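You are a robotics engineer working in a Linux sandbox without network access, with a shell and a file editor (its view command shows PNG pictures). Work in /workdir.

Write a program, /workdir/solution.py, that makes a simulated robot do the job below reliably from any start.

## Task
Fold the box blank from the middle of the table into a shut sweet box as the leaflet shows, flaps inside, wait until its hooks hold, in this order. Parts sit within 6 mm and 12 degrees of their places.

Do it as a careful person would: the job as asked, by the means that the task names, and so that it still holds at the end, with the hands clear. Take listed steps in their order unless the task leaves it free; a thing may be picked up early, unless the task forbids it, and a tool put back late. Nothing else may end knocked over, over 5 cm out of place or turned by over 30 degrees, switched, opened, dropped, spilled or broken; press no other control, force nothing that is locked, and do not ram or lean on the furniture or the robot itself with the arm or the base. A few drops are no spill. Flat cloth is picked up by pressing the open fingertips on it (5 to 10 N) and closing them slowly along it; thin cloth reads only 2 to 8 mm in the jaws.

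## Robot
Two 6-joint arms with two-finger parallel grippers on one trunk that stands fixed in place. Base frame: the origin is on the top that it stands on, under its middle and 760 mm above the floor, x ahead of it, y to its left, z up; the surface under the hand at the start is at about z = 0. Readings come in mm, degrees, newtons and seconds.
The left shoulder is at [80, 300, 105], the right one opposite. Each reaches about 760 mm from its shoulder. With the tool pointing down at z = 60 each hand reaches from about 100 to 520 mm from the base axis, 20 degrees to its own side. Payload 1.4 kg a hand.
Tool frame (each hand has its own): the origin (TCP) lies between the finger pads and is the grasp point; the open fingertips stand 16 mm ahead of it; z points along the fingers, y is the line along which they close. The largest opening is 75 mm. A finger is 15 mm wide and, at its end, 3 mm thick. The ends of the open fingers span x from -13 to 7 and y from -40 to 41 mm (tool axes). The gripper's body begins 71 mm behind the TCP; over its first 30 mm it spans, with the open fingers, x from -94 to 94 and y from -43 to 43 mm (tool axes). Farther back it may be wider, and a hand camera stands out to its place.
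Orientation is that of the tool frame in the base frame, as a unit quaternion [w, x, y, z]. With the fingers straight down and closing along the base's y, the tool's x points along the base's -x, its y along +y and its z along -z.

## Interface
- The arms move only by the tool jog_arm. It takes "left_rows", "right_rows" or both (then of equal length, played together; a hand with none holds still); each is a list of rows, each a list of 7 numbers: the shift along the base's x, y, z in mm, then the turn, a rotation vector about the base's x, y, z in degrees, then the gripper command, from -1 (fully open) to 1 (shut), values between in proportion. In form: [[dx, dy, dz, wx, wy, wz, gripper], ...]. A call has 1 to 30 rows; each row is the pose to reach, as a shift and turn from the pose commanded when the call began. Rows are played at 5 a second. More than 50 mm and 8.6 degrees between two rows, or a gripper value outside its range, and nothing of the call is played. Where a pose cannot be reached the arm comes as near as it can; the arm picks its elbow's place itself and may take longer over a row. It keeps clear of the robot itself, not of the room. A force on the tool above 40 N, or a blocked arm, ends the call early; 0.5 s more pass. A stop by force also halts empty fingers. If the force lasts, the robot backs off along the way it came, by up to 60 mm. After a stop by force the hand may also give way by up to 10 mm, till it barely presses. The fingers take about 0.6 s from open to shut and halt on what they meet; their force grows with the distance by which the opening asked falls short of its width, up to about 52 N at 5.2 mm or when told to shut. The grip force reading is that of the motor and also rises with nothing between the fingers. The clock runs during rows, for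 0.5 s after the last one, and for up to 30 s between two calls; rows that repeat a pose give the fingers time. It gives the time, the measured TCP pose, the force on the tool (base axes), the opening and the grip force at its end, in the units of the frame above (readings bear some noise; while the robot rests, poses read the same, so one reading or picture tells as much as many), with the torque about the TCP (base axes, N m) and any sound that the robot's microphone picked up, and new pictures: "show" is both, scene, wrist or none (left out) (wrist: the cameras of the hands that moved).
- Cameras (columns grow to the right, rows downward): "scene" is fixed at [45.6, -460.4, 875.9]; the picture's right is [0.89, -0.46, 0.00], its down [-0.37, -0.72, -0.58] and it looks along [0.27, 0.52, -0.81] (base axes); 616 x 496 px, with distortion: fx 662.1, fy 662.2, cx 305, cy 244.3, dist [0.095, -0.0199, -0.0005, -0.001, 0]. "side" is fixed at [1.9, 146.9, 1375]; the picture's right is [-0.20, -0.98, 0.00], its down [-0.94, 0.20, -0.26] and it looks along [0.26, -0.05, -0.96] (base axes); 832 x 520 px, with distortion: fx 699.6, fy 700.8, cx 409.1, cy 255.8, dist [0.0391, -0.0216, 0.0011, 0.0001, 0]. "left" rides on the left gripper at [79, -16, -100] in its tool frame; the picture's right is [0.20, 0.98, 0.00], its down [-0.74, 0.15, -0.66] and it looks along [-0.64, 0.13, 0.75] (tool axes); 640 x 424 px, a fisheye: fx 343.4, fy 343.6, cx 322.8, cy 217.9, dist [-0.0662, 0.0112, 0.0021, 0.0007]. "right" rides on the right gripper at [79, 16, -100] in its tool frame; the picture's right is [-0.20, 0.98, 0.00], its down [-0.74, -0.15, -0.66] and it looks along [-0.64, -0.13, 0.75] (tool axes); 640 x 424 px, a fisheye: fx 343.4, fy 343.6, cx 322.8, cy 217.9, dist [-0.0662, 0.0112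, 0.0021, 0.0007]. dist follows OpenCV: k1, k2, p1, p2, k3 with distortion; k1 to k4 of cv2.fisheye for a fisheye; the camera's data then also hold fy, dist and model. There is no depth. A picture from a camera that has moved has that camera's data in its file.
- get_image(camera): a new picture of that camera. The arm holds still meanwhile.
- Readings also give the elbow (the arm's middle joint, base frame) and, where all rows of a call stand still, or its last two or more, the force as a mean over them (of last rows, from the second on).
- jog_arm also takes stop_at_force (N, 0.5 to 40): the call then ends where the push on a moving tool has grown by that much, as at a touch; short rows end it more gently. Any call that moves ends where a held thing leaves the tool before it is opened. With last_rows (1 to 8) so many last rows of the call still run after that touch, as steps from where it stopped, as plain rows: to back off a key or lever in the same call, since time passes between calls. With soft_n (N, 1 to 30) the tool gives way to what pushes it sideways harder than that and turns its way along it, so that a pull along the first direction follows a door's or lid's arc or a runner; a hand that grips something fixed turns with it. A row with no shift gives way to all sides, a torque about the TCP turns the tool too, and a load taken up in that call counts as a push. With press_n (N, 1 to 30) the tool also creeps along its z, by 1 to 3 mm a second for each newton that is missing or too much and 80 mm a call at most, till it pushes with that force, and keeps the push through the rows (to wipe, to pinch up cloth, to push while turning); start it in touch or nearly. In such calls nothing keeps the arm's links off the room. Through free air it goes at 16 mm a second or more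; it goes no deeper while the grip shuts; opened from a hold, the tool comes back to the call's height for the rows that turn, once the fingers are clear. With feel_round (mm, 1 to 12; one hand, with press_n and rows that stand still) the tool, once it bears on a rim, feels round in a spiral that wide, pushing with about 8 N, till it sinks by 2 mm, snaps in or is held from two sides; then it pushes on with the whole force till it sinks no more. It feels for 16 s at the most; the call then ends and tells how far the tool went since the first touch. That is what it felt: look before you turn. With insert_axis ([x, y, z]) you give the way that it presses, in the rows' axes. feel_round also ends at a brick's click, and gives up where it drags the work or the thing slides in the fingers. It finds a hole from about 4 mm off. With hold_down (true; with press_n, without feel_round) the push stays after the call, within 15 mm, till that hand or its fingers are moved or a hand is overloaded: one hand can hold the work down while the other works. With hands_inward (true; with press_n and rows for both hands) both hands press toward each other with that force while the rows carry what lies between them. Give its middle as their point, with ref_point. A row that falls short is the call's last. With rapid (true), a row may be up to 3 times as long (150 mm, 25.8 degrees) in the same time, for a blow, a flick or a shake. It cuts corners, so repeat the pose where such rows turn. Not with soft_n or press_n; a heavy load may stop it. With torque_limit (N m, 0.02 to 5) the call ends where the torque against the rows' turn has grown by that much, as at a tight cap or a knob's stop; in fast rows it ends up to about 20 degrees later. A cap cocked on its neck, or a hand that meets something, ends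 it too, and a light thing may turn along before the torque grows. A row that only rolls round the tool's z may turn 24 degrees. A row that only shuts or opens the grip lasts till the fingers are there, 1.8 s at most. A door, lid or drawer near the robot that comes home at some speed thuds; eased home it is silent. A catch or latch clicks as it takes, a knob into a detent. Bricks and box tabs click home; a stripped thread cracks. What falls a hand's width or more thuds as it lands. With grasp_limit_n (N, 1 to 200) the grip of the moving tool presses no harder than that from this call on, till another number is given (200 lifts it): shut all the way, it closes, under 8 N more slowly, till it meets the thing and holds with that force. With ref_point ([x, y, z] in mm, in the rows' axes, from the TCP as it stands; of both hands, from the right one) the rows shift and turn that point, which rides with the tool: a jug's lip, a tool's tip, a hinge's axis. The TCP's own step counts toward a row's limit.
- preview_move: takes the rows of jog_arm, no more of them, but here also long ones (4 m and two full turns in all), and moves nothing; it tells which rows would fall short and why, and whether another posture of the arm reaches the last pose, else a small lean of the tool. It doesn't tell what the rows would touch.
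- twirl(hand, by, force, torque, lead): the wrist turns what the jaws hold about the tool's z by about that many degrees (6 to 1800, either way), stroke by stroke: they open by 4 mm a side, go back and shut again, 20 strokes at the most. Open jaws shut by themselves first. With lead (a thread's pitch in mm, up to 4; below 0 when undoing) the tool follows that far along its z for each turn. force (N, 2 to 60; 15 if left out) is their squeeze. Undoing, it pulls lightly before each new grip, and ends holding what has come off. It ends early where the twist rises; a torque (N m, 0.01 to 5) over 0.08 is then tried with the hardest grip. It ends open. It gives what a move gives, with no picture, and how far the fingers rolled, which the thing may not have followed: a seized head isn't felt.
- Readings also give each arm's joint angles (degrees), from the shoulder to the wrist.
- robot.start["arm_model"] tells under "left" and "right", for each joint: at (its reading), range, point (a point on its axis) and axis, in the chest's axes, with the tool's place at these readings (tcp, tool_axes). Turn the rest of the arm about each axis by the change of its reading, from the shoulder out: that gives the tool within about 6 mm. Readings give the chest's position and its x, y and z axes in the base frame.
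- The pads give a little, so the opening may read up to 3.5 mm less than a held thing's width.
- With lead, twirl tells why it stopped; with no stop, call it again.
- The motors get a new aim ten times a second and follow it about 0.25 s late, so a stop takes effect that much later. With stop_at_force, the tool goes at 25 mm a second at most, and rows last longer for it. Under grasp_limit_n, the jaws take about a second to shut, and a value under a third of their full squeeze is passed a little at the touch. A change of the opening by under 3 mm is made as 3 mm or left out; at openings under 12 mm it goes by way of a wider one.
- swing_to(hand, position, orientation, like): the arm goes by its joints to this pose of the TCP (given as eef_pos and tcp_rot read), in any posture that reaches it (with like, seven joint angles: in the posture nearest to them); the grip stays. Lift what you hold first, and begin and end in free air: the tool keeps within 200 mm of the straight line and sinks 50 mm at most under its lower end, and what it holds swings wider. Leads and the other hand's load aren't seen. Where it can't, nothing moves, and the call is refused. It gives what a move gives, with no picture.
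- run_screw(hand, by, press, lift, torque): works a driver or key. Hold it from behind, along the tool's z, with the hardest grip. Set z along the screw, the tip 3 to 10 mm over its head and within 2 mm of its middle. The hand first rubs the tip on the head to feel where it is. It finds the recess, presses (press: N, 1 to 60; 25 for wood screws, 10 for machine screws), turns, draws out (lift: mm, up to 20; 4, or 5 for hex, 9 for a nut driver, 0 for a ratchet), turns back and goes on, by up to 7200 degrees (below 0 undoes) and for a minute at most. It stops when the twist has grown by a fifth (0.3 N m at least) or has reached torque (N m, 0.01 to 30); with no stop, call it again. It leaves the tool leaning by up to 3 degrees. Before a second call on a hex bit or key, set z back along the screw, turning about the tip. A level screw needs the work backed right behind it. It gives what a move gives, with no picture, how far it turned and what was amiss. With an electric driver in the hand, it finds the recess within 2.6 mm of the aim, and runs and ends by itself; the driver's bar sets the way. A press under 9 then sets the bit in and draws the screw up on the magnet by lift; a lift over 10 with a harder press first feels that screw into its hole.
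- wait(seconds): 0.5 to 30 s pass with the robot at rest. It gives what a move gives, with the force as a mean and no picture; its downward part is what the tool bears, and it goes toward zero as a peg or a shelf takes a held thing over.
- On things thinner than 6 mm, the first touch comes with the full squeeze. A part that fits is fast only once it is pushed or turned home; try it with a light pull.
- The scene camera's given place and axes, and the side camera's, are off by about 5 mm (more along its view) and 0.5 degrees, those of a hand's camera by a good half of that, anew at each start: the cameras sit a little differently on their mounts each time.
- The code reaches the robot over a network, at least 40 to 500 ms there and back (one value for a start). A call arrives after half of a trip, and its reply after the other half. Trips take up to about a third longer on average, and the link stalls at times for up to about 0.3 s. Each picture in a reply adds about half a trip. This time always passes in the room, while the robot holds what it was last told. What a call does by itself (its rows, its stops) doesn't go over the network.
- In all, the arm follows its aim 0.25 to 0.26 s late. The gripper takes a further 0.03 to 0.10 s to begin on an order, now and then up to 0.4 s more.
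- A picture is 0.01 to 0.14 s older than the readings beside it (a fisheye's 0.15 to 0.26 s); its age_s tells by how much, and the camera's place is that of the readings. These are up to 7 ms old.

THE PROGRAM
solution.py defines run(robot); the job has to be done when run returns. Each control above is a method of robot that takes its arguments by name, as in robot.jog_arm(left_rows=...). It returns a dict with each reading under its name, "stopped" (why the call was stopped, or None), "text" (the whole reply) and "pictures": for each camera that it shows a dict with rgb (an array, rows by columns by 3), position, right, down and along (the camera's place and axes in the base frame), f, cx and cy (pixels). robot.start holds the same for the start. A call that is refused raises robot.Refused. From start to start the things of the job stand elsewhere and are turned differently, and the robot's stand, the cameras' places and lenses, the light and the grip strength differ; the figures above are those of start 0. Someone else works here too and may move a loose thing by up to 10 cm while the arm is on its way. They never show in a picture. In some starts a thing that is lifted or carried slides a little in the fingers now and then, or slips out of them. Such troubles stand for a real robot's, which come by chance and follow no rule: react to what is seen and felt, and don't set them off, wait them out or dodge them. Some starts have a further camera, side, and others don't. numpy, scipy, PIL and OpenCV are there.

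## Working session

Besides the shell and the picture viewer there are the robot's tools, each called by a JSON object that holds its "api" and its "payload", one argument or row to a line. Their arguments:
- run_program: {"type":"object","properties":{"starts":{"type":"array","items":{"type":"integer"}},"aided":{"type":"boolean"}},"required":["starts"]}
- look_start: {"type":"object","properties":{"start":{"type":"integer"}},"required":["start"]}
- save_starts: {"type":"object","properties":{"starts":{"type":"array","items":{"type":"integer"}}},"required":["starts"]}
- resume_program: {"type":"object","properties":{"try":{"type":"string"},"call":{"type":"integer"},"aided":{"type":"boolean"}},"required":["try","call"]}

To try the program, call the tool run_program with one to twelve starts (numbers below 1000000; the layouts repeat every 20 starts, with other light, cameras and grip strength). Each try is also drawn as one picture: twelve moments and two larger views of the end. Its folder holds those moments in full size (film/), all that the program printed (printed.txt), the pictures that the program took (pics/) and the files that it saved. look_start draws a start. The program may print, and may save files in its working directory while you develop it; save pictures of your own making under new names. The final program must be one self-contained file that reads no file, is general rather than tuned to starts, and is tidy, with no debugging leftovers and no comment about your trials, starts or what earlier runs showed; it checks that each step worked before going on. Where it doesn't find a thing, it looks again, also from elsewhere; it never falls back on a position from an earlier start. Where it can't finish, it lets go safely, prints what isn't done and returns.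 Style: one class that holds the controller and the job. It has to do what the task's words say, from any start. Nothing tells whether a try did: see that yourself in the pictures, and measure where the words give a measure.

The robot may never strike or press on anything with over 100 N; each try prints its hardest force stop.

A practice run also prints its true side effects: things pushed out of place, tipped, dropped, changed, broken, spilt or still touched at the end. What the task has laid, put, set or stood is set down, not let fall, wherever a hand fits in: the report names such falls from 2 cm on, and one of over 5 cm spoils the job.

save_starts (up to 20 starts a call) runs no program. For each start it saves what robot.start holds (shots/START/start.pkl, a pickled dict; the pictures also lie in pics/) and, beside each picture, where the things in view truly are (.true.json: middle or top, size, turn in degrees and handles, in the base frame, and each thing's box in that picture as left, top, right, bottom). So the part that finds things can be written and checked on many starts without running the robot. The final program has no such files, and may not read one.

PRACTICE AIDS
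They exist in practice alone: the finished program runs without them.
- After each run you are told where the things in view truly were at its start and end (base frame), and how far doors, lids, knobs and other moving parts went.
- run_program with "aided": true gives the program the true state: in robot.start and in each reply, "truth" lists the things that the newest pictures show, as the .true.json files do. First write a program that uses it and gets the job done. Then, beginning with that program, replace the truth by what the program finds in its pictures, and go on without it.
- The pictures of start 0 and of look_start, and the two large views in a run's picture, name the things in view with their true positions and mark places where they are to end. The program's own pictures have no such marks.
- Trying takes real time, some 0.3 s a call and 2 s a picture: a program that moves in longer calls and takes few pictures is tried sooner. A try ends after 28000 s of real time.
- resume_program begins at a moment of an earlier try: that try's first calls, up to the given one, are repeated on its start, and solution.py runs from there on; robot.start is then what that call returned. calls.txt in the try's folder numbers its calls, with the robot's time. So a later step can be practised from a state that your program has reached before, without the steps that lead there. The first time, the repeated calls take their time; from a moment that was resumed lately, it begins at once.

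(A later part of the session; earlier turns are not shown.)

{"api": "run_program", "payload": {
  "starts": [20403,31725,47286,58349,61930,72811,83574,94615,105237,216958,327464,438793]
}}

```text
start 20403: the program ran to its end; ended at 460 s after 234 calls; force stops 0; side effects: none; picture: runs/052_start20403/film.png
truly, at the start (base frame, mm): box blank middle [290.0, -10.0, 1.0], turned -81.0 degrees; far front hook tab middle [426.0, 342.0, 26.0], turned to 20.0 degrees (shut 90.0, open 0.0); far lid corner tab middle [359.0, 224.0, 14.0], turned to 16.0 degrees (shut 90.0, open 0.0); far front hook tab middle [355.0, 400.0, 12.0], turned to -0.0 degrees (shut 90.0, open 0.0); far end wall middle [478.0, 396.0, 25.0], turned to 22.0 degrees (shut 90.0, open 0.0); front wall middle [342.0, 408.0, 20.0], turned to 13.0 degrees (shut 90.0, open 0.0); near lid corner tab middle [343.0, 399.0, 3.0], turned to 0.0 degrees (shut 90.0, open 0.0); near lid corner tab middle [334.0, 395.0, 2.0], turned to 0.0 degrees (shut 90.0, open 0.0); near lid corner tab middle [337.0, 410.0, 4.0], turned to 0.0 degrees (shut 90.0, open 0.0); mobile phone middle [311.0, -378.0, 5.0], turned -93.0 degrees; far lid side flap middle [367.0, 161.0, 11.0], turned to 33.9 degrees (shut 90.0, open 0.0); near lid corner tab middle [300.0, 392.0, 1.0], turned to 0.0 degrees (shut 90.0, open 0.0); box blank middle [392.0, 468.0, 16.0], turned -130.0 degrees; tuck flap middle [256.0, 210.0, 9.0], turned to 34.0 degrees (shut 90.0, open 0.0); near lid side flap middle [603.0, -261.0, 139.0], turned to 88.7 degrees (shut 90.0, open 0.0); front wall middle [322.0, 462.0, 14.0], turned to -0.0 degrees (shut 90.0, open 0.0)
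truly, at the end (base frame, mm): box blank middle [289.0, -11.0, 1.0], turned -179.0 degrees; far front hook tab middle [426.0, 342.0, 26.0], turned to 20.0 degrees (shut 90.0, open 0.0); far end wall middle [478.0, 396.0, 25.0], turned to 22.0 degrees (shut 90.0, open 0.0); far front hook tab middle [355.0, 400.0, 12.0], turned to -0.0 degrees (shut 90.0, open 0.0); front wall middle [342.0, 408.0, 20.0], turned to 13.0 degrees (shut 90.0, open 0.0); near lid corner tab middle [343.0, 399.0, 3.0], turned to 0.0 degrees (shut 90.0, open 0.0); mobile phone middle [311.0, -378.0, 5.0], turned -93.0 degrees; near lid corner tab middle [334.0, 395.0, 2.0], turned to 0.0 degrees (shut 90.0, open 0.0); near lid corner tab middle [337.0, 410.0, 4.0], turned to 0.0 degrees (shut 90.0, open 0.0); phone side key middle [326.0, -417.0, 5.0], slid to -0.0 (shut 0.0, open 1.0); box blank middle [392.0, 468.0, 16.0], turned -130.0 degrees; near lid corner tab middle [300.0, 392.0, 1.0], turned to 0.0 degrees (shut 90.0, open 0.0); front wall middle [322.0, 462.0, 14.0], turned to -0.0 degrees (shut 90.0, open 0.0); far back hook tab middle [523.0, 458.0, 23.0], turned to 22.0 degrees (shut 90.0, open 0.0); near lid side flap middle [603.0, -261.0, 139.0], turned to 88.7 degrees (shut 90.0, open 0.0); near lid side flap middle [599.0, -431.0, 138.0], turned to 88.7 degrees (shut 90.0, open 0.0)
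truly, parts that move: far front hook tab turns from 90 (shut) to 0 (open) degrees: 20 at the start, 20 to 20 on the way, 20 at the end; far lid corner tab turns from 90 (shut) to 0 (open) degrees: 16 at the start, 14.9 to 116.2 on the way, 89 at the end; far front hook tab turns from 90 (shut) to 0 (open) degrees: -0 at the start, -0 to -0 on the way, -0 at the end; far end wall turns from 90 (shut) to 0 (open) degrees: 22 at the start, 22 to 90 on the way, 22 at the end; front wall turns from 90 (shut) to 0 (open) degrees: 13 at the start, 13 to 13 on the way, 13 at the end; near lid corner tab turns from 90 (shut) to 0 (open) degrees: 0 at the start, 0 to 0 on the way, 0 at the end; near lid corner tab turns from 90 (shut) to 0 (open) degrees: 0 at the start, 0 to 0 on the way, 0 at the end; near lid corner tab turns from 90 (shut) to 0 (open) degrees: 0 at the start, 0 to 0 on the way, 0 at the end
The box is folded and shut.

start 31725: the program ran to its end; ended at 516 s after 234 calls; force stops 0; side effects: none; picture: runs/052_start31725/film.png
truly, at the start (base frame, mm): box blank middle [290.0, -10.0, 1.0], turned -81.0 degrees; far front hook tab middle [426.0, 342.0, 26.0], turned to 20.0 degrees (shut 90.0, open 0.0); far lid corner tab middle [359.0, 224.0, 14.0], turned to 16.0 degrees (shut 90.0, open 0.0); far front hook tab middle [355.0, 400.0, 12.0], turned to -0.0 degrees (shut 90.0, open 0.0); far end wall middle [478.0, 396.0, 25.0], turned to 22.0 degrees (shut 90.0, open 0.0); front wall middle [342.0, 408.0, 20.0], turned to 13.0 degrees (shut 90.0, open 0.0); near lid corner tab middle [343.0, 399.0, 3.0], turned to 0.0 degrees (shut 90.0, open 0.0); near lid corner tab middle [334.0, 395.0, 2.0], turned to 0.0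 degrees (shut 90.0, open 0.0); mobile phone middle [311.0, -378.0, 5.0], turned -93.0 degrees; near lid corner tab middle [337.0, 410.0, 4.0], turned to 0.0 degrees (shut 90.0, open 0.0); far lid side flap middle [367.0, 161.0, 11.0], turned to 33.9 degrees (shut 90.0, open 0.0); near lid corner tab middle [300.0, 392.0, 1.0], turned to 0.0 degrees (shut 90.0, open 0.0); box blank middle [392.0, 468.0, 16.0], turned -130.0 degrees; tuck flap middle [256.0, 210.0, 9.0], turned to 34.0 degrees (shut 90.0, open 0.0); front wall middle [322.0, 462.0, 14.0], turned to -0.0 degrees (shut 90.0, open 0.0); far back hook tab middle [523.0, 458.0, 23.0], turned to 22.0 degrees (shut 90.0, open 0.0)
truly, at the end (base frame, mm): box blank middle [265.0, -7.0, 1.0], turned 180.0 degrees; far front hook tab middle [426.0, 342.0, 26.0], turned to 20.0 degrees (shut 90.0, open 0.0); far end wall middle [478.0, 396.0, 25.0], turned to 22.0 degrees (shut 90.0, open 0.0); far front hook tab middle [355.0, 400.0, 12.0], turned to -0.0 degrees (shut 90.0, open 0.0); front wall middle [342.0, 408.0, 20.0], turned to 13.0 degrees (shut 90.0, open 0.0); mobile phone middle [311.0, -378.0, 5.0], turned -93.0 degrees; near lid corner tab middle [343.0, 399.0, 3.0], turned to 0.0 degrees (shut 90.0, open 0.0); near lid corner tab middle [334.0, 395.0, 2.0], turned to 0.0 degrees (shut 90.0, open 0.0); phone side key middle [326.0, -417.0, 5.0], slid to -0.0 (shut 0.0, open 1.0); near lid corner tab middle [337.0, 410.0, 4.0], turned to 0.0 degrees (shut 90.0, open 0.0); near lid corner tab middle [300.0, 392.0, 1.0], turned to 0.0 degrees (shut 90.0, open 0.0); box blank middle [392.0, 468.0, 16.0], turned -130.0 degrees; front wall middle [322.0, 462.0, 14.0], turned to -0.0 degrees (shut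 90.0, open 0.0); far back hook tab middle [523.0, 458.0, 23.0], turned to 22.0 degrees (shut 90.0, open 0.0); near lid side flap middle [603.0, -261.0, 139.0], turned to 88.7 degrees (shut 90.0, open 0.0); near lid side flap middle [599.0, -431.0, 138.0], turned to 88.7 degrees (shut 90.0, open 0.0)
truly, parts that move: far front hook tab turns from 90 (shut) to 0 (open) degrees: 20 at the start, 20 to 20 on the way, 20 at the end; far lid corner tab turns from 90 (shut) to 0 (open) degrees: 16 at the start, 14.7 to 115.8 on the way, 89 at the end; far front hook tab turns from 90 (shut) to 0 (open) degrees: -0 at the start, -0 to -0 on the way, -0 at the end; far end wall turns from 90 (shut) to 0 (open) degrees: 22 at the start, 22 to 90.4 on the way, 22 at the end; front wall turns from 90 (shut) to 0 (open) degrees: 13 at the start, 13 to 13 on the way, 13 at the end; near lid corner tab turns from 90 (shut) to 0 (open) degrees: 0 at the start, 0 to 0 on the way, 0 at the end; near lid corner tab turns from 90 (shut) to 0 (open) degrees: 0 at the start, 0 to 0 on the way, 0 at the end; near lid corner tab turns from 90 (shut) to 0 (open) degrees: 0 at the start, 0 to 0 on the way, 0 at the end
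The box is folded and shut.

start 47286: the program ran to its end; ended at 1055 s after 483 calls; force stops 0; side effects: none; picture: runs/052_start47286/film.png
truly, at the start (base frame, mm): box blank middle [290.0, -10.0, 1.0], turned -81.0 degrees; far front hook tab middle [426.0, 342.0, 26.0], turned to 20.0 degrees (shut 90.0, open 0.0); far lid corner tab middle [359.0, 224.0, 14.0], turned to 16.0 degrees (shut 90.0, open 0.0); far front hook tab middle [355.0, 400.0, 12.0], turned to -0.0 degrees (shut 90.0, open 0.0); far end wall middle [478.0, 396.0, 25.0], turned to 22.0 degrees (shut 90.0, open 0.0); front wall middle [342.0, 408.0, 20.0], turned to 13.0 degrees (shut 90.0, open 0.0); mobile phone middle [311.0, -378.0, 5.0], turned -93.0 degrees; near lid corner tab middle [343.0, 399.0, 3.0], turned to 0.0 degrees (shut 90.0, open 0.0); near lid corner tab middle [334.0, 395.0, 2.0], turned to 0.0 degrees (shut 90.0, open 0.0); near lid corner tab middle [337.0, 410.0, 4.0], turned to 0.0 degrees (shut 90.0, open 0.0); far lid side flap middle [367.0, 161.0, 11.0], turned to 33.9 degrees (shut 90.0, open 0.0); near lid corner tab middle [300.0, 392.0, 1.0], turned to 0.0 degrees (shut 90.0, open 0.0); tuck flap middle [256.0, 210.0, 9.0], turned to 34.0 degrees (shut 90.0, open 0.0); box blank middle [392.0, 468.0, 16.0], turned -130.0 degrees; near lid side flap middle [603.0, -261.0, 139.0], turned to 88.7 degrees (shut 90.0, open 0.0); front wall middle [322.0, 462.0, 14.0], turned to -0.0 degrees (shut 90.0, open 0.0)
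truly, at the end (base frame, mm): box blank middle [204.0, 34.0, 1.0], turned 171.0 degrees; far front hook tab middle [426.0, 342.0, 26.0], turned to 20.0 degrees (shut 90.0, open 0.0); front wall middle [342.0, 408.0, 20.0], turned to 13.0 degrees (shut 90.0, open 0.0); far front hook tab middle [355.0, 400.0, 12.0], turned to -0.0 degrees (shut 90.0, open 0.0); near lid corner tab middle [343.0, 399.0, 3.0], turned to 0.0 degrees (shut 90.0, open 0.0); near lid corner tab middle [334.0, 395.0, 2.0], turned to 0.0 degrees (shut 90.0, open 0.0); far end wall middle [478.0, 396.0, 25.0], turned to 22.0 degrees (shut 90.0, open 0.0); near lid corner tab middle [337.0, 410.0, 4.0], turned to 0.0 degrees (shut 90.0, open 0.0); mobile phone middle [311.0, -378.0, 5.0], turned -93.0 degrees; near lid corner tab middle [300.0, 392.0, 1.0], turned to 0.0 degrees (shut 90.0, open 0.0); box blank middle [392.0, 468.0, 16.0], turned -130.0 degrees; front wall middle [322.0, 462.0, 14.0], turned to -0.0 degrees (shut 90.0, open 0.0); near front hook tab middle [264.0, 478.0, 30.0], turned to 36.0 degrees (shut 90.0, open 0.0); front wall middle [283.0, 481.0, 12.0], turned to -0.1 degrees (shut 90.0, open 0.0); far back hook tab middle [523.0, 458.0, 23.0], turned to 22.0 degrees (shut 90.0, open 0.0); near lid side flap middle [603.0, -261.0, 139.0], turned to 88.7 degrees (shut 90.0, open 0.0)
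truly, parts that move: far front hook tab turns from 90 (shut) to 0 (open) degrees: 20 at the start, 20 to 20 on the way, 20 at the end; far lid corner tab turns from 90 (shut) to 0 (open) degrees: 16 at the start, 15.2 to 123 on the way, 64 at the end; far front hook tab turns from 90 (shut) to 0 (open) degrees: -0 at the start, -0 to -0 on the way, -0 at the end; far end wall turns from 90 (shut) to 0 (open) degrees: 22 at the start, 22 to 92.9 on the way, 22 at the end; front wall turns from 90 (shut) to 0 (open) degrees: 13 at the start, 13 to 13 on the way, 13 at the end; near lid corner tab turns from 90 (shut) to 0 (open) degrees: 0 at the start, 0 to 0 on the way, 0 at the end; near lid corner tab turns from 90 (shut) to 0 (open) degrees: 0 at the start, 0 to 0 on the way, 0 at the end; near lid corner tab turns from 90 (shut) to 0 (open) degrees: 0 at the start, 0 to 0 on the way, 0 at the end
Could not fold the right corner tab: the right hand cannot reach [ 297. -116.  221.].
Could not fold the side flaps: the box is not seen where it should be.
Could not fold the side flaps: the box is not seen where it should be.
Could not fold the side flaps: the box is not seen where it should be.
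Could not fold the side flaps: the box is not seen where it should be.
Could not fold the side flaps: the crease "lid" is seen at 20 degrees only.
Could not lower the lid: the crease "lid" is seen at 38 degrees only.
Could not fold the side flaps: the crease "sideR" is seen at 63 degrees only.
Could not fold the side flaps: an arm fell short of its way.
Could not fold the side flaps: the left hand finds no way to [254. 186. 106.].
Not done: fold the side flaps, lower the lid, tuck the lid in, shut the lid.

start 58349: the program ran to its end; ended at 457 s after 234 calls; force stops 0; side effects: none; picture: runs/052_start58349/film.png
truly, at the start (base frame, mm): box blank middle [290.0, -10.0, 1.0], turned -81.0 degrees; far front hook tab middle [426.0, 342.0, 26.0], turned to 20.0 degrees (shut 90.0, open 0.0); far lid corner tab middle [359.0, 224.0, 14.0], turned to 16.0 degrees (shut 90.0, open 0.0); far end wall middle [478.0, 396.0, 25.0], turned to 22.0 degrees (shut 90.0, open 0.0); front wall middle [342.0, 408.0, 20.0], turned to 13.0 degrees (shut 90.0, open 0.0); mobile phone middle [311.0, -378.0, 5.0], turned -93.0 degrees; near lid corner tab middle [343.0, 399.0, 3.0], turned to 0.0 degrees (shut 90.0, open 0.0); near lid corner tab middle [334.0, 395.0, 2.0], turned to 0.0 degrees (shut 90.0, open 0.0); far lid side flap middle [367.0, 161.0, 11.0], turned to 33.9 degrees (shut 90.0, open 0.0); near lid corner tab middle [300.0, 392.0, 1.0], turned to 0.0 degrees (shut 90.0, open 0.0); box blank middle [392.0, 468.0, 16.0], turned -130.0 degrees; tuck flap middle [256.0, 210.0, 9.0], turned to 34.0 degrees (shut 90.0, open 0.0); near lid side flap middle [603.0, -261.0, 139.0], turned to 88.7 degrees (shut 90.0, open 0.0); front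 wall middle [322.0, 462.0, 14.0], turned to -0.0 degrees (shut 90.0, open 0.0); far back hook tab middle [523.0, 458.0, 23.0], turned to 22.0 degrees (shut 90.0, open 0.0); lid middle [266.0, 145.0, 1.0], turned to 1.0 degrees (shut 90.0, open 0.0)
truly, at the end (base frame, mm): box blank middle [272.0, -14.0, 1.0], turned -179.0 degrees; far front hook tab middle [426.0, 342.0, 26.0], turned to 20.0 degrees (shut 90.0, open 0.0); far end wall middle [478.0, 396.0, 25.0], turned to 22.0 degrees (shut 90.0, open 0.0); front wall middle [342.0, 408.0, 20.0], turned to 13.0 degrees (shut 90.0, open 0.0); mobile phone middle [311.0, -378.0, 5.0], turned -93.0 degrees; phone side key middle [326.0, -417.0, 5.0], slid to -0.0 (shut 0.0, open 1.0); near lid corner tab middle [300.0, 392.0, 1.0], turned to 0.0 degrees (shut 90.0, open 0.0); box blank middle [392.0, 468.0, 16.0], turned -130.0 degrees; front wall middle [322.0, 462.0, 14.0], turned to -0.0 degrees (shut 90.0, open 0.0); far back hook tab middle [523.0, 458.0, 23.0], turned to 22.0 degrees (shut 90.0, open 0.0); near lid side flap middle [603.0, -261.0, 139.0], turned to 88.7 degrees (shut 90.0, open 0.0); near lid side flap middle [599.0, -431.0, 138.0], turned to 88.7 degrees (shut 90.0, open 0.0); near front hook tab middle [264.0, 478.0, 30.0], turned to 36.0 degrees (shut 90.0, open 0.0); box blank middle [377.0, 519.0, 15.0], turned -134.0 degrees; front wall middle [283.0, 481.0, 12.0], turned to -0.1 degrees (shut 90.0, open 0.0); near end wall middle [504.0, 491.0, 1.0], turned to 0.0 degrees (shut 90.0, open 0.0)
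truly, parts that move: far front hook tab turns from 90 (shut) to 0 (open) degrees: 20 at the start, 1 to 90.6 on the way, 20 at the end; far lid corner tab turns from 90 (shut) to 0 (open) degrees: 16 at the start, 14.7 to 115.8 on the way, 89 at the end; far end wall turns from 90 (shut) to 0 (open) degrees: 22 at the start, 22 to 90.7 on the way, 22 at the end; front wall turns from 90 (shut) to 0 (open) degrees: 13 at the start, 13 to 13 on the way, 13 at the end; near lid corner tab turns from 90 (shut) to 0 (open) degrees: 0 at the start, 0 to 0 on the way, 0 at the end; near lid corner tab turns from 90 (shut) to 0 (open) degrees: 0 at the start, 0 to 0 on the way, 0 at the end; far lid side flap turns from 90 (shut) to 0 (open) degrees: 33.9 at the start, 18.3 to 94.8 on the way, 88.6 at the end; near lid corner tab turns from 90 (shut) to 0 (open) degrees: 0 at the start, 0 to 0 on the way, 0 at the end
The box is folded and shut.

start 61930: the program ran to its end; ended at 639 s after 326 calls; force stops 0; side effects: none; picture: runs/052_start61930/film.png
truly, at the start (base frame, mm): box blank middle [290.0, -10.0, 1.0], turned -81.0 degrees; far front hook tab middle [426.0, 342.0, 26.0], turned to 20.0 degrees (shut 90.0, open 0.0); far lid corner tab middle [359.0, 224.0, 14.0], turned to 16.0 degrees (shut 90.0, open 0.0); far front hook tab middle [355.0, 400.0, 12.0], turned to -0.0 degrees (shut 90.0, open 0.0); far end wall middle [478.0, 396.0, 25.0], turned to 22.0 degrees (shut 90.0, open 0.0); front wall middle [342.0, 408.0, 20.0], turned to 13.0 degrees (shut 90.0, open 0.0); near lid corner tab middle [343.0, 399.0, 3.0], turned to 0.0 degrees (shut 90.0, open 0.0); near lid corner tab middle [334.0, 395.0, 2.0], turned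 to 0.0 degrees (shut 90.0, open 0.0); mobile phone middle [311.0, -378.0, 5.0], turned -93.0 degrees; near lid corner tab middle [337.0, 410.0, 4.0], turned to 0.0 degrees (shut 90.0, open 0.0); far lid side flap middle [367.0, 161.0, 11.0], turned to 33.9 degrees (shut 90.0, open 0.0); near lid corner tab middle [300.0, 392.0, 1.0], turned to 0.0 degrees (shut 90.0, open 0.0); box blank middle [392.0, 468.0, 16.0], turned -130.0 degrees; tuck flap middle [256.0, 210.0, 9.0], turned to 34.0 degrees (shut 90.0, open 0.0); front wall middle [322.0, 462.0, 14.0], turned to -0.0 degrees (shut 90.0, open 0.0); far back hook tab middle [523.0, 458.0, 23.0], turned to 22.0 degrees (shut 90.0, open 0.0)
truly, at the end (base frame, mm): box blank middle [282.0, -20.0, 1.0], turned -175.0 degrees; far front hook tab middle [426.0, 342.0, 26.0], turned to 20.0 degrees (shut 90.0, open 0.0); far end wall middle [478.0, 396.0, 25.0], turned to 22.0 degrees (shut 90.0, open 0.0); far front hook tab middle [355.0, 400.0, 12.0], turned to -0.0 degrees (shut 90.0, open 0.0); mobile phone middle [311.0, -378.0, 5.0], turned -93.0 degrees; front wall middle [342.0, 408.0, 20.0], turned to 13.0 degrees (shut 90.0, open 0.0); phone side key middle [326.0, -417.0, 5.0], slid to -0.0 (shut 0.0, open 1.0); near lid corner tab middle [343.0, 399.0, 3.0], turned to 0.0 degrees (shut 90.0, open 0.0); near lid corner tab middle [334.0, 395.0, 2.0], turned to 0.0 degrees (shut 90.0, open 0.0); near lid corner tab middle [337.0, 410.0, 4.0], turned to 0.0 degrees (shut 90.0, open 0.0); near lid corner tab middle [300.0, 392.0, 1.0], turned to 0.0 degrees (shut 90.0, open 0.0); box blank middle [392.0, 468.0, 16.0], turned -130.0 degrees; front wall middle [322.0, 462.0, 14.0], turned to -0.0 degrees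 (shut 90.0, open 0.0); far back hook tab middle [523.0, 458.0, 23.0], turned to 22.0 degrees (shut 90.0, open 0.0); near lid side flap middle [599.0, -431.0, 138.0], turned to 88.7 degrees (shut 90.0, open 0.0); near lid side flap middle [603.0, -261.0, 139.0], turned to 88.7 degrees (shut 90.0, open 0.0)
truly, parts that move: far front hook tab turns from 90 (shut) to 0 (open) degrees: 20 at the start, 20 to 20 on the way, 20 at the end; far lid corner tab turns from 90 (shut) to 0 (open) degrees: 16 at the start, 14.8 to 115 on the way, 89 at the end; far front hook tab turns from 90 (shut) to 0 (open) degrees: -0 at the start, -0 to -0 on the way, -0 at the end; far end wall turns from 90 (shut) to 0 (open) degrees: 22 at the start, 22 to 90 on the way, 22 at the end; front wall turns from 90 (shut) to 0 (open) degrees: 13 at the start, 13 to 13 on the way, 13 at the end; near lid corner tab turns from 90 (shut) to 0 (open) degrees: 0 at the start, 0 to 0 on the way, 0 at the end; near lid corner tab turns from 90 (shut) to 0 (open) degrees: 0 at the start, 0 to 0 on the way, 0 at the end; near lid corner tab turns from 90 (shut) to 0 (open) degrees: 0 at the start, 0 to 0 on the way, 0 at the end
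Could not tuck the lid in: the crease "lid" is seen at 71 degrees only.
Could not fold the side flaps: the right hand cannot reach [ 285. -160.   55.].
Could not fold the side flaps: the right hand cannot reach [ 286. -159.   55.].
Could not fold the side flaps: the right hand cannot reach [ 287. -158.   55.].
The box is folded and shut.

start 72811: the program ran to its end; ended at 520 s after 234 calls; force stops 0; side effects: none; picture: runs/052_start72811/film.png
truly, at the start (base frame, mm): box blank middle [290.0, -10.0, 1.0], turned -81.0 degrees; far front hook tab middle [426.0, 342.0, 26.0], turned to 20.0 degrees (shut 90.0, open 0.0); far lid corner tab middle [359.0, 224.0, 14.0], turned to 16.0 degrees (shut 90.0, open 0.0); far front hook tab middle [355.0, 400.0, 12.0], turned to -0.0 degrees (shut 90.0, open 0.0); far end wall middle [478.0, 396.0, 25.0], turned to 22.0 degrees (shut 90.0, open 0.0); front wall middle [342.0, 408.0, 20.0], turned to 13.0 degrees (shut 90.0, open 0.0); near lid corner tab middle [343.0, 399.0, 3.0], turned to 0.0 degrees (shut 90.0, open 0.0); mobile phone middle [311.0, -378.0, 5.0], turned -93.0 degrees; near lid corner tab middle [334.0, 395.0, 2.0], turned to 0.0 degrees (shut 90.0, open 0.0); near lid corner tab middle [337.0, 410.0, 4.0], turned to 0.0 degrees (shut 90.0, open 0.0); far lid side flap middle [367.0, 161.0, 11.0], turned to 33.9 degrees (shut 90.0, open 0.0); near lid corner tab middle [300.0, 392.0, 1.0], turned to 0.0 degrees (shut 90.0, open 0.0); box blank middle [392.0, 468.0, 16.0], turned -130.0 degrees; tuck flap middle [256.0, 210.0, 9.0], turned to 34.0 degrees (shut 90.0, open 0.0); near lid side flap middle [603.0, -261.0, 139.0], turned to 88.7 degrees (shut 90.0,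 open 0.0); front wall middle [322.0, 462.0, 14.0], turned to -0.0 degrees (shut 90.0, open 0.0)
truly, at the end (base frame, mm): box blank middle [267.0, -16.0, 1.0], turned -180.0 degrees; far front hook tab middle [426.0, 342.0, 26.0], turned to 20.0 degrees (shut 90.0, open 0.0); far front hook tab middle [355.0, 400.0, 12.0], turned to -0.0 degrees (shut 90.0, open 0.0); front wall middle [342.0, 408.0, 20.0], turned to 13.0 degrees (shut 90.0, open 0.0); far end wall middle [478.0, 396.0, 25.0], turned to 22.0 degrees (shut 90.0, open 0.0); mobile phone middle [311.0, -378.0, 5.0], turned -93.0 degrees; near lid corner tab middle [343.0, 399.0, 3.0], turned to 0.0 degrees (shut 90.0, open 0.0); near lid corner tab middle [334.0, 395.0, 2.0], turned to 0.0 degrees (shut 90.0, open 0.0); near lid corner tab middle [337.0, 410.0, 4.0], turned to 0.0 degrees (shut 90.0, open 0.0); phone side key middle [326.0, -417.0, 5.0], slid to -0.0 (shut 0.0, open 1.0); near lid corner tab middle [300.0, 392.0, 1.0], turned to 0.0 degrees (shut 90.0, open 0.0); box blank middle [392.0, 468.0, 16.0], turned -130.0 degrees; front wall middle [322.0, 462.0, 14.0], turned to -0.0 degrees (shut 90.0, open 0.0); far back hook tab middle [523.0, 458.0, 23.0], turned to 22.0 degrees (shut 90.0, open 0.0); near lid side flap middle [603.0, -261.0, 139.0], turned to 88.7 degrees (shut 90.0, open 0.0); near front hook tab middle [264.0, 478.0, 30.0], turned to 36.0 degrees (shut 90.0, open 0.0)
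truly, parts that move: far front hook tab turns from 90 (shut) to 0 (open) degrees: 20 at the start, 20 to 20 on the way, 20 at the end; far lid corner tab turns from 90 (shut) to 0 (open) degrees: 16 at the start, 15 to 115.8 on the way, 89 at the end; far front hook tab turns from 90 (shut) to 0 (open) degrees: -0 at the start, -0 to -0 on the way, -0 at the end; far end wall turns from 90 (shut) to 0 (open) degrees: 22 at the start, 22 to 92.1 on the way, 22 at the end; front wall turns from 90 (shut) to 0 (open) degrees: 13 at the start, 13 to 13 on the way, 13 at the end; near lid corner tab turns from 90 (shut) to 0 (open) degrees: 0 at the start, 0 to 0 on the way, 0 at the end; near lid corner tab turns from 90 (shut) to 0 (open) degrees: 0 at the start, 0 to 0 on the way, 0 at the end; near lid corner tab turns from 90 (shut) to 0 (open) degrees: 0 at the start, 0 to 0 on the way, 0 at the end
The box is folded and shut.

start 83574: the program ran to its end; ended at 545 s after 235 calls; force stops 0; side effects: none; picture: runs/052_start83574/film.png
truly, at the start (base frame, mm): box blank middle [340.0, -10.0, 1.0], turned -81.0 degrees; far lid corner tab middle [409.0, 224.0, 14.0], turned to 16.0 degrees (shut 90.0, open 0.0); far front hook tab middle [476.0, 342.0, 26.0], turned to 20.0 degrees (shut 90.0, open 0.0); mobile phone middle [361.0, -378.0, 5.0], turned -93.0 degrees; front wall middle [392.0, 408.0, 20.0], turned to 13.0 degrees (shut 90.0, open 0.0); far front hook tab middle [405.0, 400.0, 12.0], turned to -0.0 degrees (shut 90.0, open 0.0); near lid corner tab middle [384.0, 395.0, 2.0], turned to 0.0 degrees (shut 90.0, open 0.0); near lid corner tab middle [393.0, 399.0, 3.0], turned to 0.0 degrees (shut 90.0, open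 0.0); near lid corner tab middle [350.0, 392.0, 1.0], turned to 0.0 degrees (shut 90.0, open 0.0); near lid corner tab middle [387.0, 410.0, 4.0], turned to 0.0 degrees (shut 90.0, open 0.0); tuck flap middle [306.0, 210.0, 9.0], turned to 34.0 degrees (shut 90.0, open 0.0); far lid side flap middle [417.0, 161.0, 11.0], turned to 33.9 degrees (shut 90.0, open 0.0); far end wall middle [528.0, 396.0, 25.0], turned to 22.0 degrees (shut 90.0, open 0.0); front wall middle [372.0, 462.0, 14.0], turned to -0.0 degrees (shut 90.0, open 0.0); box blank middle [442.0, 468.0, 16.0], turned -130.0 degrees; lid middle [316.0, 145.0, 1.0], turned to 1.0 degrees (shut 90.0, open 0.0)
truly, at the end (base frame, mm): box blank middle [278.0, -15.0, 1.0], turned 178.0 degrees; far front hook tab middle [476.0, 342.0, 26.0], turned to 20.0 degrees (shut 90.0, open 0.0); front wall middle [392.0, 408.0, 20.0], turned to 13.0 degrees (shut 90.0, open 0.0); mobile phone middle [361.0, -378.0, 5.0], turned -93.0 degrees; near lid corner tab middle [384.0, 395.0, 2.0], turned to 0.0 degrees (shut 90.0, open 0.0); near lid corner tab middle [393.0, 399.0, 3.0], turned to 0.0 degrees (shut 90.0, open 0.0); near lid corner tab middle [350.0, 392.0, 1.0], turned to 0.0 degrees (shut 90.0, open 0.0); far end wall middle [528.0, 396.0, 25.0], turned to 22.0 degrees (shut 90.0, open 0.0); box blank middle [442.0, 468.0, 16.0], turned -130.0 degrees; near front hook tab middle [314.0, 478.0, 30.0], turned to 36.0 degrees (shut 90.0, open 0.0); front wall middle [333.0, 481.0, 12.0], turned to -0.1 degrees (shut 90.0, open 0.0); tuck flap middle [321.0, 478.0, 2.0], turned to 0.0 degrees (shut 90.0, open 0.0); tuck flap middle [302.0, 484.0, 1.0], turned to 0.0 degrees (shut 90.0, open 0.0); box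 blank middle [427.0, 519.0, 15.0], turned -134.0 degrees; near end wall middle [358.0, 538.0, 29.0], turned to 32.0 degrees (shut 90.0, open 0.0); box blank middle [394.0, 532.0, 14.0], turned -140.0 degrees
truly, parts that move: far lid corner tab turns from 90 (shut) to 0 (open) degrees: 16 at the start, 15 to 116.1 on the way, 89 at the end; far front hook tab turns from 90 (shut) to 0 (open) degrees: 20 at the start, 20 to 20 on the way, 20 at the end; front wall turns from 90 (shut) to 0 (open) degrees: 13 at the start, 13 to 13 on the way, 13 at the end; far front hook tab turns from 90 (shut) to 0 (open) degrees: -0 at the start, -0 to -0 on the way, -0 at the end; near lid corner tab turns from 90 (shut) to 0 (open) degrees: 0 at the start, 0 to 0 on the way, 0 at the end; near lid corner tab turns from 90 (shut) to 0 (open) degrees: 0 at the start, 0 to 0 on the way, 0 at the end; near lid corner tab turns from 90 (shut) to 0 (open) degrees: 0 at the start, 0 to 0 on the way, 0 at the end; near lid corner tab turns from 90 (shut) to 0 (open) degrees: 0 at the start, 0 to 0 on the way, 0 at the end
The box is folded and shut.

start 94615: the program ran to its end; ended at 487 s after 234 calls; force stops 0; side effects: none; picture: runs/052_start94615/film.png
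truly, at the start (base frame, mm): box blank middle [290.0, -10.0, 1.0], turned -81.0 degrees; far front hook tab middle [426.0, 342.0, 26.0], turned to 20.0 degrees (shut 90.0, open 0.0); far lid corner tab middle [359.0, 224.0, 14.0], turned to 16.0 degrees (shut 90.0, open 0.0); far front hook tab middle [355.0, 400.0, 12.0], turned to -0.0 degrees (shut 90.0, open 0.0); far end wall middle [478.0, 396.0, 25.0], turned to 22.0 degrees (shut 90.0, open 0.0); front wall middle [342.0, 408.0, 20.0], turned to 13.0 degrees (shut 90.0, open 0.0); mobile phone middle [311.0, -378.0, 5.0], turned -93.0 degrees; near lid corner tab middle [343.0, 399.0, 3.0], turned to 0.0 degrees (shut 90.0, open 0.0); near lid corner tab middle [334.0, 395.0, 2.0], turned to 0.0 degrees (shut 90.0, open 0.0); near lid corner tab middle [337.0, 410.0, 4.0], turned to 0.0 degrees (shut 90.0, open 0.0); far lid side flap middle [367.0, 161.0, 11.0], turned to 33.9 degrees (shut 90.0, open 0.0); phone side key middle [326.0, -417.0, 5.0], slid to -0.0 (shut 0.0, open 1.0); near lid corner tab middle [300.0, 392.0, 1.0], turned to 0.0 degrees (shut 90.0, open 0.0); tuck flap middle [256.0, 210.0, 9.0], turned to 34.0 degrees (shut 90.0, open 0.0); box blank middle [392.0, 468.0, 16.0], turned -130.0 degrees; near lid side flap middle [603.0, -261.0, 139.0], turned to 88.7 degrees (shut 90.0, open 0.0)
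truly, at the end (base frame, mm): box blank middle [272.0, -10.0, 1.0], turned 180.0 degrees; far front hook tab middle [426.0, 342.0, 26.0], turned to 20.0 degrees (shut 90.0, open 0.0); front wall middle [342.0, 408.0, 20.0], turned to 13.0 degrees (shut 90.0, open 0.0); far front hook tab middle [355.0, 400.0, 12.0], turned to -0.0 degrees (shut 90.0, open 0.0); near lid corner tab middle [343.0, 399.0, 3.0], turned to 0.0 degrees (shut 90.0, open 0.0); near lid corner tab middle [334.0, 395.0, 2.0], turned to 0.0 degrees (shut 90.0, open 0.0); far end wall middle [478.0, 396.0, 25.0], turned to 22.0 degrees (shut 90.0, open 0.0); near lid corner tab middle [337.0, 410.0, 4.0], turned to 0.0 degrees (shut 90.0, open 0.0); mobile phone middle [311.0, -378.0, 5.0], turned -93.0 degrees; near lid corner tab middle [300.0, 392.0, 1.0], turned to 0.0 degrees (shut 90.0, open 0.0); phone side key middle [326.0, -417.0, 5.0], slid to -0.0 (shut 0.0, open 1.0); box blank middle [392.0, 468.0, 16.0], turned -130.0 degrees; front wall middle [322.0, 462.0, 14.0], turned to -0.0 degrees (shut 90.0, open 0.0); near lid side flap middle [603.0, -261.0, 139.0], turned to 88.7 degrees (shut 90.0, open 0.0); near front hook tab middle [264.0, 478.0, 30.0], turned to 36.0 degrees (shut 90.0, open 0.0); front wall middle [283.0, 481.0, 12.0], turned to -0.1 degrees (shut 90.0, open 0.0)
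truly, parts that move: far front hook tab turns from 90 (shut) to 0 (open) degrees: 20 at the start, 20 to 20 on the way, 20 at the end; far lid corner tab turns from 90 (shut) to 0 (open) degrees: 16 at the start, 15.1 to 116.5 on the way, 89 at the end; far front hook tab turns from 90 (shut) to 0 (open) degrees: -0 at the start, -0 to -0 on the way, -0 at the end; far end wall turns from 90 (shut) to 0 (open) degrees: 22 at the start, 22 to 90 on the way, 22 at the end; front wall turns from 90 (shut) to 0 (open) degrees: 13 at the start, 13 to 90.7 on the way, 89.4 at the end; near lid corner tab turns from 90 (shut) to 0 (open) degrees: 0 at the start, 0 to 0 on the way, 0 at the end; near lid corner tab turns from 90 (shut) to 0 (open) degrees: 0 at the start, 0 to 0 on the way, 0 at the end; near lid corner tab turns from 90 (shut) to 0 (open) degrees: 0 at the start, 0 to 0 on the way, 0 at the end
The box is folded and shut.

start 105237: the program ran to its end; ended at 476 s after 234 calls; force stops 0; side effects: none; picture: runs/052_start105237/film.png
truly, at the start (base frame, mm): box blank middle [290.0, -10.0, 1.0], turned -81.0 degrees; far front hook tab middle [426.0, 342.0, 26.0], turned to 20.0 degrees (shut 90.0, open 0.0); far lid corner tab middle [359.0, 224.0, 14.0], turned to 16.0 degrees (shut 90.0, open 0.0); far front hook tab middle [355.0, 400.0, 12.0], turned to -0.0 degrees (shut 90.0, open 0.0); far end wall middle [478.0, 396.0, 25.0], turned to 22.0 degrees (shut 90.0, open 0.0); front wall middle [342.0, 408.0, 20.0], turned to 13.0 degrees (shut 90.0, open 0.0); near lid corner tab middle [343.0, 399.0, 3.0], turned to 0.0 degrees (shut 90.0, open 0.0); near lid corner tab middle [334.0, 395.0, 2.0], turned to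 0.0 degrees (shut 90.0, open 0.0); near lid corner tab middle [337.0, 410.0, 4.0], turned to 0.0 degrees (shut 90.0, open 0.0); far lid side flap middle [367.0, 161.0, 11.0], turned to 33.9 degrees (shut 90.0, open 0.0); mobile phone middle [311.0, -378.0, 5.0], turned -93.0 degrees; near lid corner tab middle [300.0, 392.0, 1.0], turned to 0.0 degrees (shut 90.0, open 0.0); tuck flap middle [256.0, 210.0, 9.0], turned to 34.0 degrees (shut 90.0, open 0.0); box blank middle [392.0, 468.0, 16.0], turned -130.0 degrees; front wall middle [322.0, 462.0, 14.0], turned to -0.0 degrees (shut 90.0, open 0.0); far back hook tab middle [523.0, 458.0, 23.0], turned to 22.0 degrees (shut 90.0, open 0.0)
truly, at the end (base frame, mm): box blank middle [296.0, -6.0, 1.0], turned 178.0 degrees; far front hook tab middle [426.0, 342.0, 26.0], turned to 20.0 degrees (shut 90.0, open 0.0); far end wall middle [478.0, 396.0, 25.0], turned to 22.0 degrees (shut 90.0, open 0.0); far front hook tab middle [355.0, 400.0, 12.0], turned to -0.0 degrees (shut 90.0, open 0.0); front wall middle [342.0, 408.0, 20.0], turned to 13.0 degrees (shut 90.0, open 0.0); near lid corner tab middle [343.0, 399.0, 3.0], turned to 0.0 degrees (shut 90.0, open 0.0); mobile phone middle [311.0, -378.0, 5.0], turned -93.0 degrees; near lid corner tab middle [334.0, 395.0, 2.0], turned to 0.0 degrees (shut 90.0, open 0.0); phone side key middle [326.0, -417.0, 5.0], slid to -0.0 (shut 0.0, open 1.0); near lid corner tab middle [337.0, 410.0, 4.0], turned to 0.0 degrees (shut 90.0, open 0.0); box blank middle [392.0, 468.0, 16.0], turned -130.0 degrees; near lid corner tab middle [300.0, 392.0, 1.0], turned to 0.0 degrees (shut 90.0, open 0.0); near lid side flap middle [603.0, -261.0, 139.0], turned to 88.7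 degrees (shut 90.0, open 0.0); front wall middle [322.0, 462.0, 14.0], turned to -0.0 degrees (shut 90.0, open 0.0); far lid side flap middle [616.0, -332.0, 33.0], turned to 88.7 degrees (shut 90.0, open 0.0); near end wall middle [504.0, 491.0, 1.0], turned to 0.0 degrees (shut 90.0, open 0.0)
truly, parts that move: far front hook tab turns from 90 (shut) to 0 (open) degrees: 20 at the start, 20 to 20 on the way, 20 at the end; far lid corner tab turns from 90 (shut) to 0 (open) degrees: 16 at the start, 15 to 116.8 on the way, 89 at the end; far front hook tab turns from 90 (shut) to 0 (open) degrees: -0 at the start, -0 to -0 on the way, -0 at the end; far end wall turns from 90 (shut) to 0 (open) degrees: 22 at the start, 22 to 90.1 on the way, 22 at the end; front wall turns from 90 (shut) to 0 (open) degrees: 13 at the start, 13 to 13 on the way, 13 at the end; near lid corner tab turns from 90 (shut) to 0 (open) degrees: 0 at the start, 0 to 0 on the way, 0 at the end; near lid corner tab turns from 90 (shut) to 0 (open) degrees: 0 at the start, 0 to 0 on the way, 0 at the end; near lid corner tab turns from 90 (shut) to 0 (open) degrees: 0 at the start, 0 to 0 on the way, 0 at the end
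The box is folded and shut.

start 216958: the program ran to its end; ended at 468 s after 234 calls; force stops 0; side effects: none; picture: runs/052_start216958/film.png
truly, at the start (base frame, mm): box blank middle [290.0, -10.0, 1.0], turned -81.0 degrees; far front hook tab middle [426.0, 342.0, 26.0], turned to 20.0 degrees (shut 90.0, open 0.0); far lid corner tab middle [359.0, 224.0, 14.0], turned to 16.0 degrees (shut 90.0, open 0.0); far front hook tab middle [355.0, 400.0, 12.0], turned to -0.0 degrees (shut 90.0, open 0.0); far end wall middle [478.0, 396.0, 25.0], turned to 22.0 degrees (shut 90.0, open 0.0); front wall middle [342.0, 408.0, 20.0], turned to 13.0 degrees (shut 90.0, open 0.0); near lid corner tab middle [343.0, 399.0, 3.0], turned to 0.0 degrees (shut 90.0, open 0.0); mobile phone middle [311.0, -378.0, 5.0], turned -93.0 degrees; near lid corner tab middle [334.0, 395.0, 2.0], turned to 0.0 degrees (shut 90.0, open 0.0); near lid corner tab middle [337.0, 410.0, 4.0], turned to 0.0 degrees (shut 90.0, open 0.0); far lid side flap middle [367.0, 161.0, 11.0], turned to 33.9 degrees (shut 90.0, open 0.0); near lid corner tab middle [300.0, 392.0, 1.0], turned to 0.0 degrees (shut 90.0, open 0.0); box blank middle [392.0, 468.0, 16.0], turned -130.0 degrees; tuck flap middle [256.0, 210.0, 9.0], turned to 34.0 degrees (shut 90.0, open 0.0); near lid side flap middle [603.0, -261.0, 139.0], turned to 88.7 degrees (shut 90.0, open 0.0); front wall middle [322.0, 462.0, 14.0], turned to -0.0 degrees (shut 90.0, open 0.0)
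truly, at the end (base frame, mm): box blank middle [269.0, -13.0, 1.0], turned 175.0 degrees; far front hook tab middle [426.0, 342.0, 26.0], turned to 20.0 degrees (shut 90.0, open 0.0); far front hook tab middle [355.0, 400.0, 12.0], turned to -0.0 degrees (shut 90.0, open 0.0); front wall middle [342.0, 408.0, 20.0], turned to 13.0 degrees (shut 90.0, open 0.0); far end wall middle [478.0, 396.0, 25.0], turned to 22.0 degrees (shut 90.0, open 0.0); mobile phone middle [311.0, -378.0, 5.0], turned -93.0 degrees; near lid corner tab middle [343.0, 399.0, 3.0], turned to 0.0 degrees (shut 90.0, open 0.0); near lid corner tab middle [334.0, 395.0, 2.0], turned to 0.0 degrees (shut 90.0, open 0.0); phone side key middle [326.0, -417.0, 5.0], slid to -0.0 (shut 0.0, open 1.0); near lid corner tab middle [337.0, 410.0, 4.0], turned to 0.0 degrees (shut 90.0, open 0.0); near lid corner tab middle [300.0, 392.0, 1.0], turned to 0.0 degrees (shut 90.0, open 0.0); box blank middle [392.0, 468.0, 16.0], turned -130.0 degrees; front wall middle [322.0, 462.0, 14.0], turned to -0.0 degrees (shut 90.0, open 0.0); far back hook tab middle [523.0, 458.0, 23.0], turned to 22.0 degrees (shut 90.0, open 0.0); near lid side flap middle [603.0, -261.0, 139.0], turned to 88.7 degrees (shut 90.0, open 0.0); near front hook tab middle [264.0, 478.0, 30.0], turned to 36.0 degrees (shut 90.0, open 0.0)
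truly, parts that move: far front hook tab turns from 90 (shut) to 0 (open) degrees: 20 at the start, 20 to 20 on the way, 20 at the end; far lid corner tab turns from 90 (shut) to 0 (open) degrees: 16 at the start, 15.1 to 116.4 on the way, 89 at the end; far front hook tab turns from 90 (shut) to 0 (open) degrees: -0 at the start, -0 to -0 on the way, -0 at the end; far end wall turns from 90 (shut) to 0 (open) degrees: 22 at the start, 22 to 90.7 on the way, 22 at the end; front wall turns from 90 (shut) to 0 (open) degrees: 13 at the start, 13 to 13 on the way, 13 at the end; near lid corner tab turns from 90 (shut) to 0 (open) degrees: 0 at the start, 0 to 0 on the way, 0 at the end; near lid corner tab turns from 90 (shut) to 0 (open) degrees: 0 at the start, 0 to 0 on the way, 0 at the end; near lid corner tab turns from 90 (shut) to 0 (open) degrees: 0 at the start, 0 to 0 on the way, 0 at the end
The box is folded and shut.

start 327464: the program ran to its end; ended at 533 s after 234 calls; force stops 0; side effects: none; picture: runs/052_start327464/film.png
truly, at the start (base frame, mm): box blank middle [290.0, -110.0, 1.0], turned -81.0 degrees; far front hook tab middle [426.0, 242.0, 26.0], turned to 20.0 degrees (shut 90.0, open 0.0); front wall middle [342.0, 308.0, 20.0], turned to 13.0 degrees (shut 90.0, open 0.0); far end wall middle [478.0, 296.0, 25.0], turned to 22.0 degrees (shut 90.0, open 0.0); box blank middle [392.0, 368.0, 16.0], turned -130.0 degrees; near lid corner tab middle [343.0, 299.0, 3.0], turned to 0.0 degrees (shut 90.0, open 0.0); near lid corner tab middle [334.0, 295.0, 2.0], turned to 0.0 degrees (shut 90.0, open 0.0); front wall middle [322.0, 362.0, 14.0], turned to -0.0 degrees (shut 90.0, open 0.0); near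 lid corner tab middle [300.0, 292.0, 1.0], turned to 0.0 degrees (shut 90.0, open 0.0); box blank middle [377.0, 419.0, 15.0], turned -134.0 degrees; far front hook tab middle [406.0, -159.0, 20.0], turned to 10.0 degrees (shut 90.0, open 0.0); far back hook tab middle [523.0, 358.0, 23.0], turned to 22.0 degrees (shut 90.0, open 0.0); back wall middle [443.0, 428.0, 17.0], turned to -0.7 degrees (shut 90.0, open 0.0); far lid side flap middle [558.0, -211.0, 137.0], turned to 88.7 degrees (shut 90.0, open 0.0); front wall middle [283.0, 381.0, 12.0], turned to -0.1 degrees (shut 90.0, open 0.0); near front hook tab middle [264.0, 378.0, 30.0], turned to 36.0 degrees (shut 90.0, open 0.0)
truly, at the end (base frame, mm): box blank middle [280.0, -13.0, 1.0], turned 178.0 degrees; box blank middle [392.0, 368.0, 16.0], turned -130.0 degrees; front wall middle [342.0, 308.0, 20.0], turned to 13.0 degrees (shut 90.0, open 0.0); front wall middle [322.0, 362.0, 14.0], turned to -0.0 degrees (shut 90.0, open 0.0); far end wall middle [478.0, 296.0, 25.0], turned to 22.0 degrees (shut 90.0, open 0.0); far front hook tab middle [426.0, 242.0, 26.0], turned to 20.0 degrees (shut 90.0, open 0.0); near lid corner tab middle [343.0, 299.0, 3.0], turned to 0.0 degrees (shut 90.0, open 0.0); box blank middle [377.0, 419.0, 15.0], turned -134.0 degrees; near lid corner tab middle [334.0, 295.0, 2.0], turned to 0.0 degrees (shut 90.0, open 0.0); back wall middle [443.0, 428.0, 17.0], turned to -0.7 degrees (shut 90.0, open 0.0); near lid corner tab middle [300.0, 292.0, 1.0], turned to 0.0 degrees (shut 90.0, open 0.0); near front hook tab middle [264.0, 378.0, 30.0], turned to 36.0 degrees (shut 90.0, open 0.0); near end wall middle [308.0, 438.0, 29.0], turned to 32.0 degrees (shut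 90.0, open 0.0); front wall middle [283.0, 381.0, 12.0], turned to -0.1 degrees (shut 90.0, open 0.0); far back hook tab middle [523.0, 358.0, 23.0], turned to 22.0 degrees (shut 90.0, open 0.0); far lid side flap middle [558.0, -211.0, 137.0], turned to 88.7 degrees (shut 90.0, open 0.0)
truly, parts that move: far front hook tab turns from 90 (shut) to 0 (open) degrees: 20 at the start, 20 to 20 on the way, 20 at the end; front wall turns from 90 (shut) to 0 (open) degrees: 13 at the start, 13 to 13 on the way, 13 at the end; far end wall turns from 90 (shut) to 0 (open) degrees: 22 at the start, 22 to 90.5 on the way, 22 at the end; near lid corner tab turns from 90 (shut) to 0 (open) degrees: 0 at the start, 0 to 0 on the way, 0 at the end; near lid corner tab turns from 90 (shut) to 0 (open) degrees: 0 at the start, 0 to 0 on the way, 0 at the end; front wall turns from 90 (shut) to 0 (open) degrees: -0 at the start, -0 to -0 on the way, -0 at the end; near lid corner tab turns from 90 (shut) to 0 (open) degrees: 0 at the start, 0 to 0 on the way, 0 at the end; far front hook tab turns from 90 (shut) to 0 (open) degrees: 10 at the start, 10 to 10 on the way, 10 at the end
The box is folded and shut.

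start 438793: the program ran to its end; ended at 541 s after 234 calls; force stops 0; side effects: none; picture: runs/052_start438793/film.png
truly, at the start (base frame, mm): box blank middle [290.0, -110.0, 1.0], turned -81.0 degrees; far front hook tab middle [426.0, 242.0, 26.0], turned to 20.0 degrees (shut 90.0, open 0.0); front wall middle [342.0, 308.0, 20.0], turned to 13.0 degrees (shut 90.0, open 0.0); far end wall middle [478.0, 296.0, 25.0], turned to 22.0 degrees (shut 90.0, open 0.0); box blank middle [392.0, 368.0, 16.0], turned -130.0 degrees; near lid corner tab middle [343.0, 299.0, 3.0], turned to 0.0 degrees (shut 90.0, open 0.0); near lid corner tab middle [334.0, 295.0, 2.0], turned to 0.0 degrees (shut 90.0, open 0.0); front wall middle [322.0, 362.0, 14.0], turned to -0.0 degrees (shut 90.0, open 0.0); near lid corner tab middle [300.0, 292.0, 1.0], turned to 0.0 degrees (shut 90.0, open 0.0); box blank middle [377.0, 419.0, 15.0], turned -134.0 degrees; far back hook tab middle [523.0, 358.0, 23.0], turned to 22.0 degrees (shut 90.0, open 0.0); far front hook tab middle [406.0, -159.0, 20.0], turned to 10.0 degrees (shut 90.0, open 0.0); back wall middle [443.0, 428.0, 17.0], turned to -0.7 degrees (shut 90.0, open 0.0); far lid side flap middle [558.0, -211.0, 137.0], turned to 88.7 degrees (shut 90.0, open 0.0); front wall middle [283.0, 381.0, 12.0], turned to -0.1 degrees (shut 90.0, open 0.0); near front hook tab middle [264.0, 378.0, 30.0], turned to 36.0 degrees (shut 90.0, open 0.0)
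truly, at the end (base frame, mm): box blank middle [277.0, -16.0, 1.0], turned 180.0 degrees; box blank middle [392.0, 368.0, 16.0], turned -130.0 degrees; front wall middle [342.0, 308.0, 20.0], turned to 13.0 degrees (shut 90.0, open 0.0); far front hook tab middle [355.0, 300.0, 12.0], turned to -0.0 degrees (shut 90.0, open 0.0); far end wall middle [478.0, 296.0, 25.0], turned to 22.0 degrees (shut 90.0, open 0.0); far front hook tab middle [426.0, 242.0, 26.0], turned to 20.0 degrees (shut 90.0, open 0.0); near lid corner tab middle [337.0, 310.0, 4.0], turned to 0.0 degrees (shut 90.0, open 0.0); near lid corner tab middle [343.0, 299.0, 3.0], turned to 0.0 degrees (shut 90.0, open 0.0); box blank middle [377.0, 419.0, 15.0], turned -134.0 degrees; near lid corner tab middle [334.0, 295.0, 2.0], turned to 0.0 degrees (shut 90.0, open 0.0); back wall middle [443.0, 428.0, 17.0], turned to -0.7 degrees (shut 90.0, open 0.0); box blank middle [344.0, 432.0, 14.0], turned -140.0 degrees; far back hook tab middle [523.0, 358.0, 23.0], turned to 22.0 degrees (shut 90.0, open 0.0); near lid corner tab middle [300.0, 292.0, 1.0], turned to 0.0 degrees (shut 90.0, open 0.0); near front hook tab middle [264.0, 378.0, 30.0], turned to 36.0 degrees (shut 90.0, open 0.0); near end wall middle [308.0, 438.0, 29.0], turned to 32.0 degrees (shut 90.0, open 0.0)
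truly, parts that move: far front hook tab turns from 90 (shut) to 0 (open) degrees: 20 at the start, 20 to 20 on the way, 20 at the end; front wall turns from 90 (shut) to 0 (open) degrees: 13 at the start, 13 to 13 on the way, 13 at the end; far end wall turns from 90 (shut) to 0 (open) degrees: 22 at the start, 22 to 91 on the way, 22 at the end; near lid corner tab turns from 90 (shut) to 0 (open) degrees: 0 at the start, 0 to 0 on the way, 0 at the end; near lid corner tab turns from 90 (shut) to 0 (open) degrees: 0 at the start, 0 to 0 on the way, 0 at the end; front wall turns from 90 (shut) to 0 (open) degrees: -0 at the start, -0 to -0 on the way, -0 at the end; near lid corner tab turns from 90 (shut) to 0 (open) degrees: 0 at the start, 0 to 0 on the way, 0 at the end; far back hook tab turns from 90 (shut) to 0 (open) degrees: 22 at the start, 0.5 to 90.6 on the way, 22 at the end
The box is folded and shut.
```

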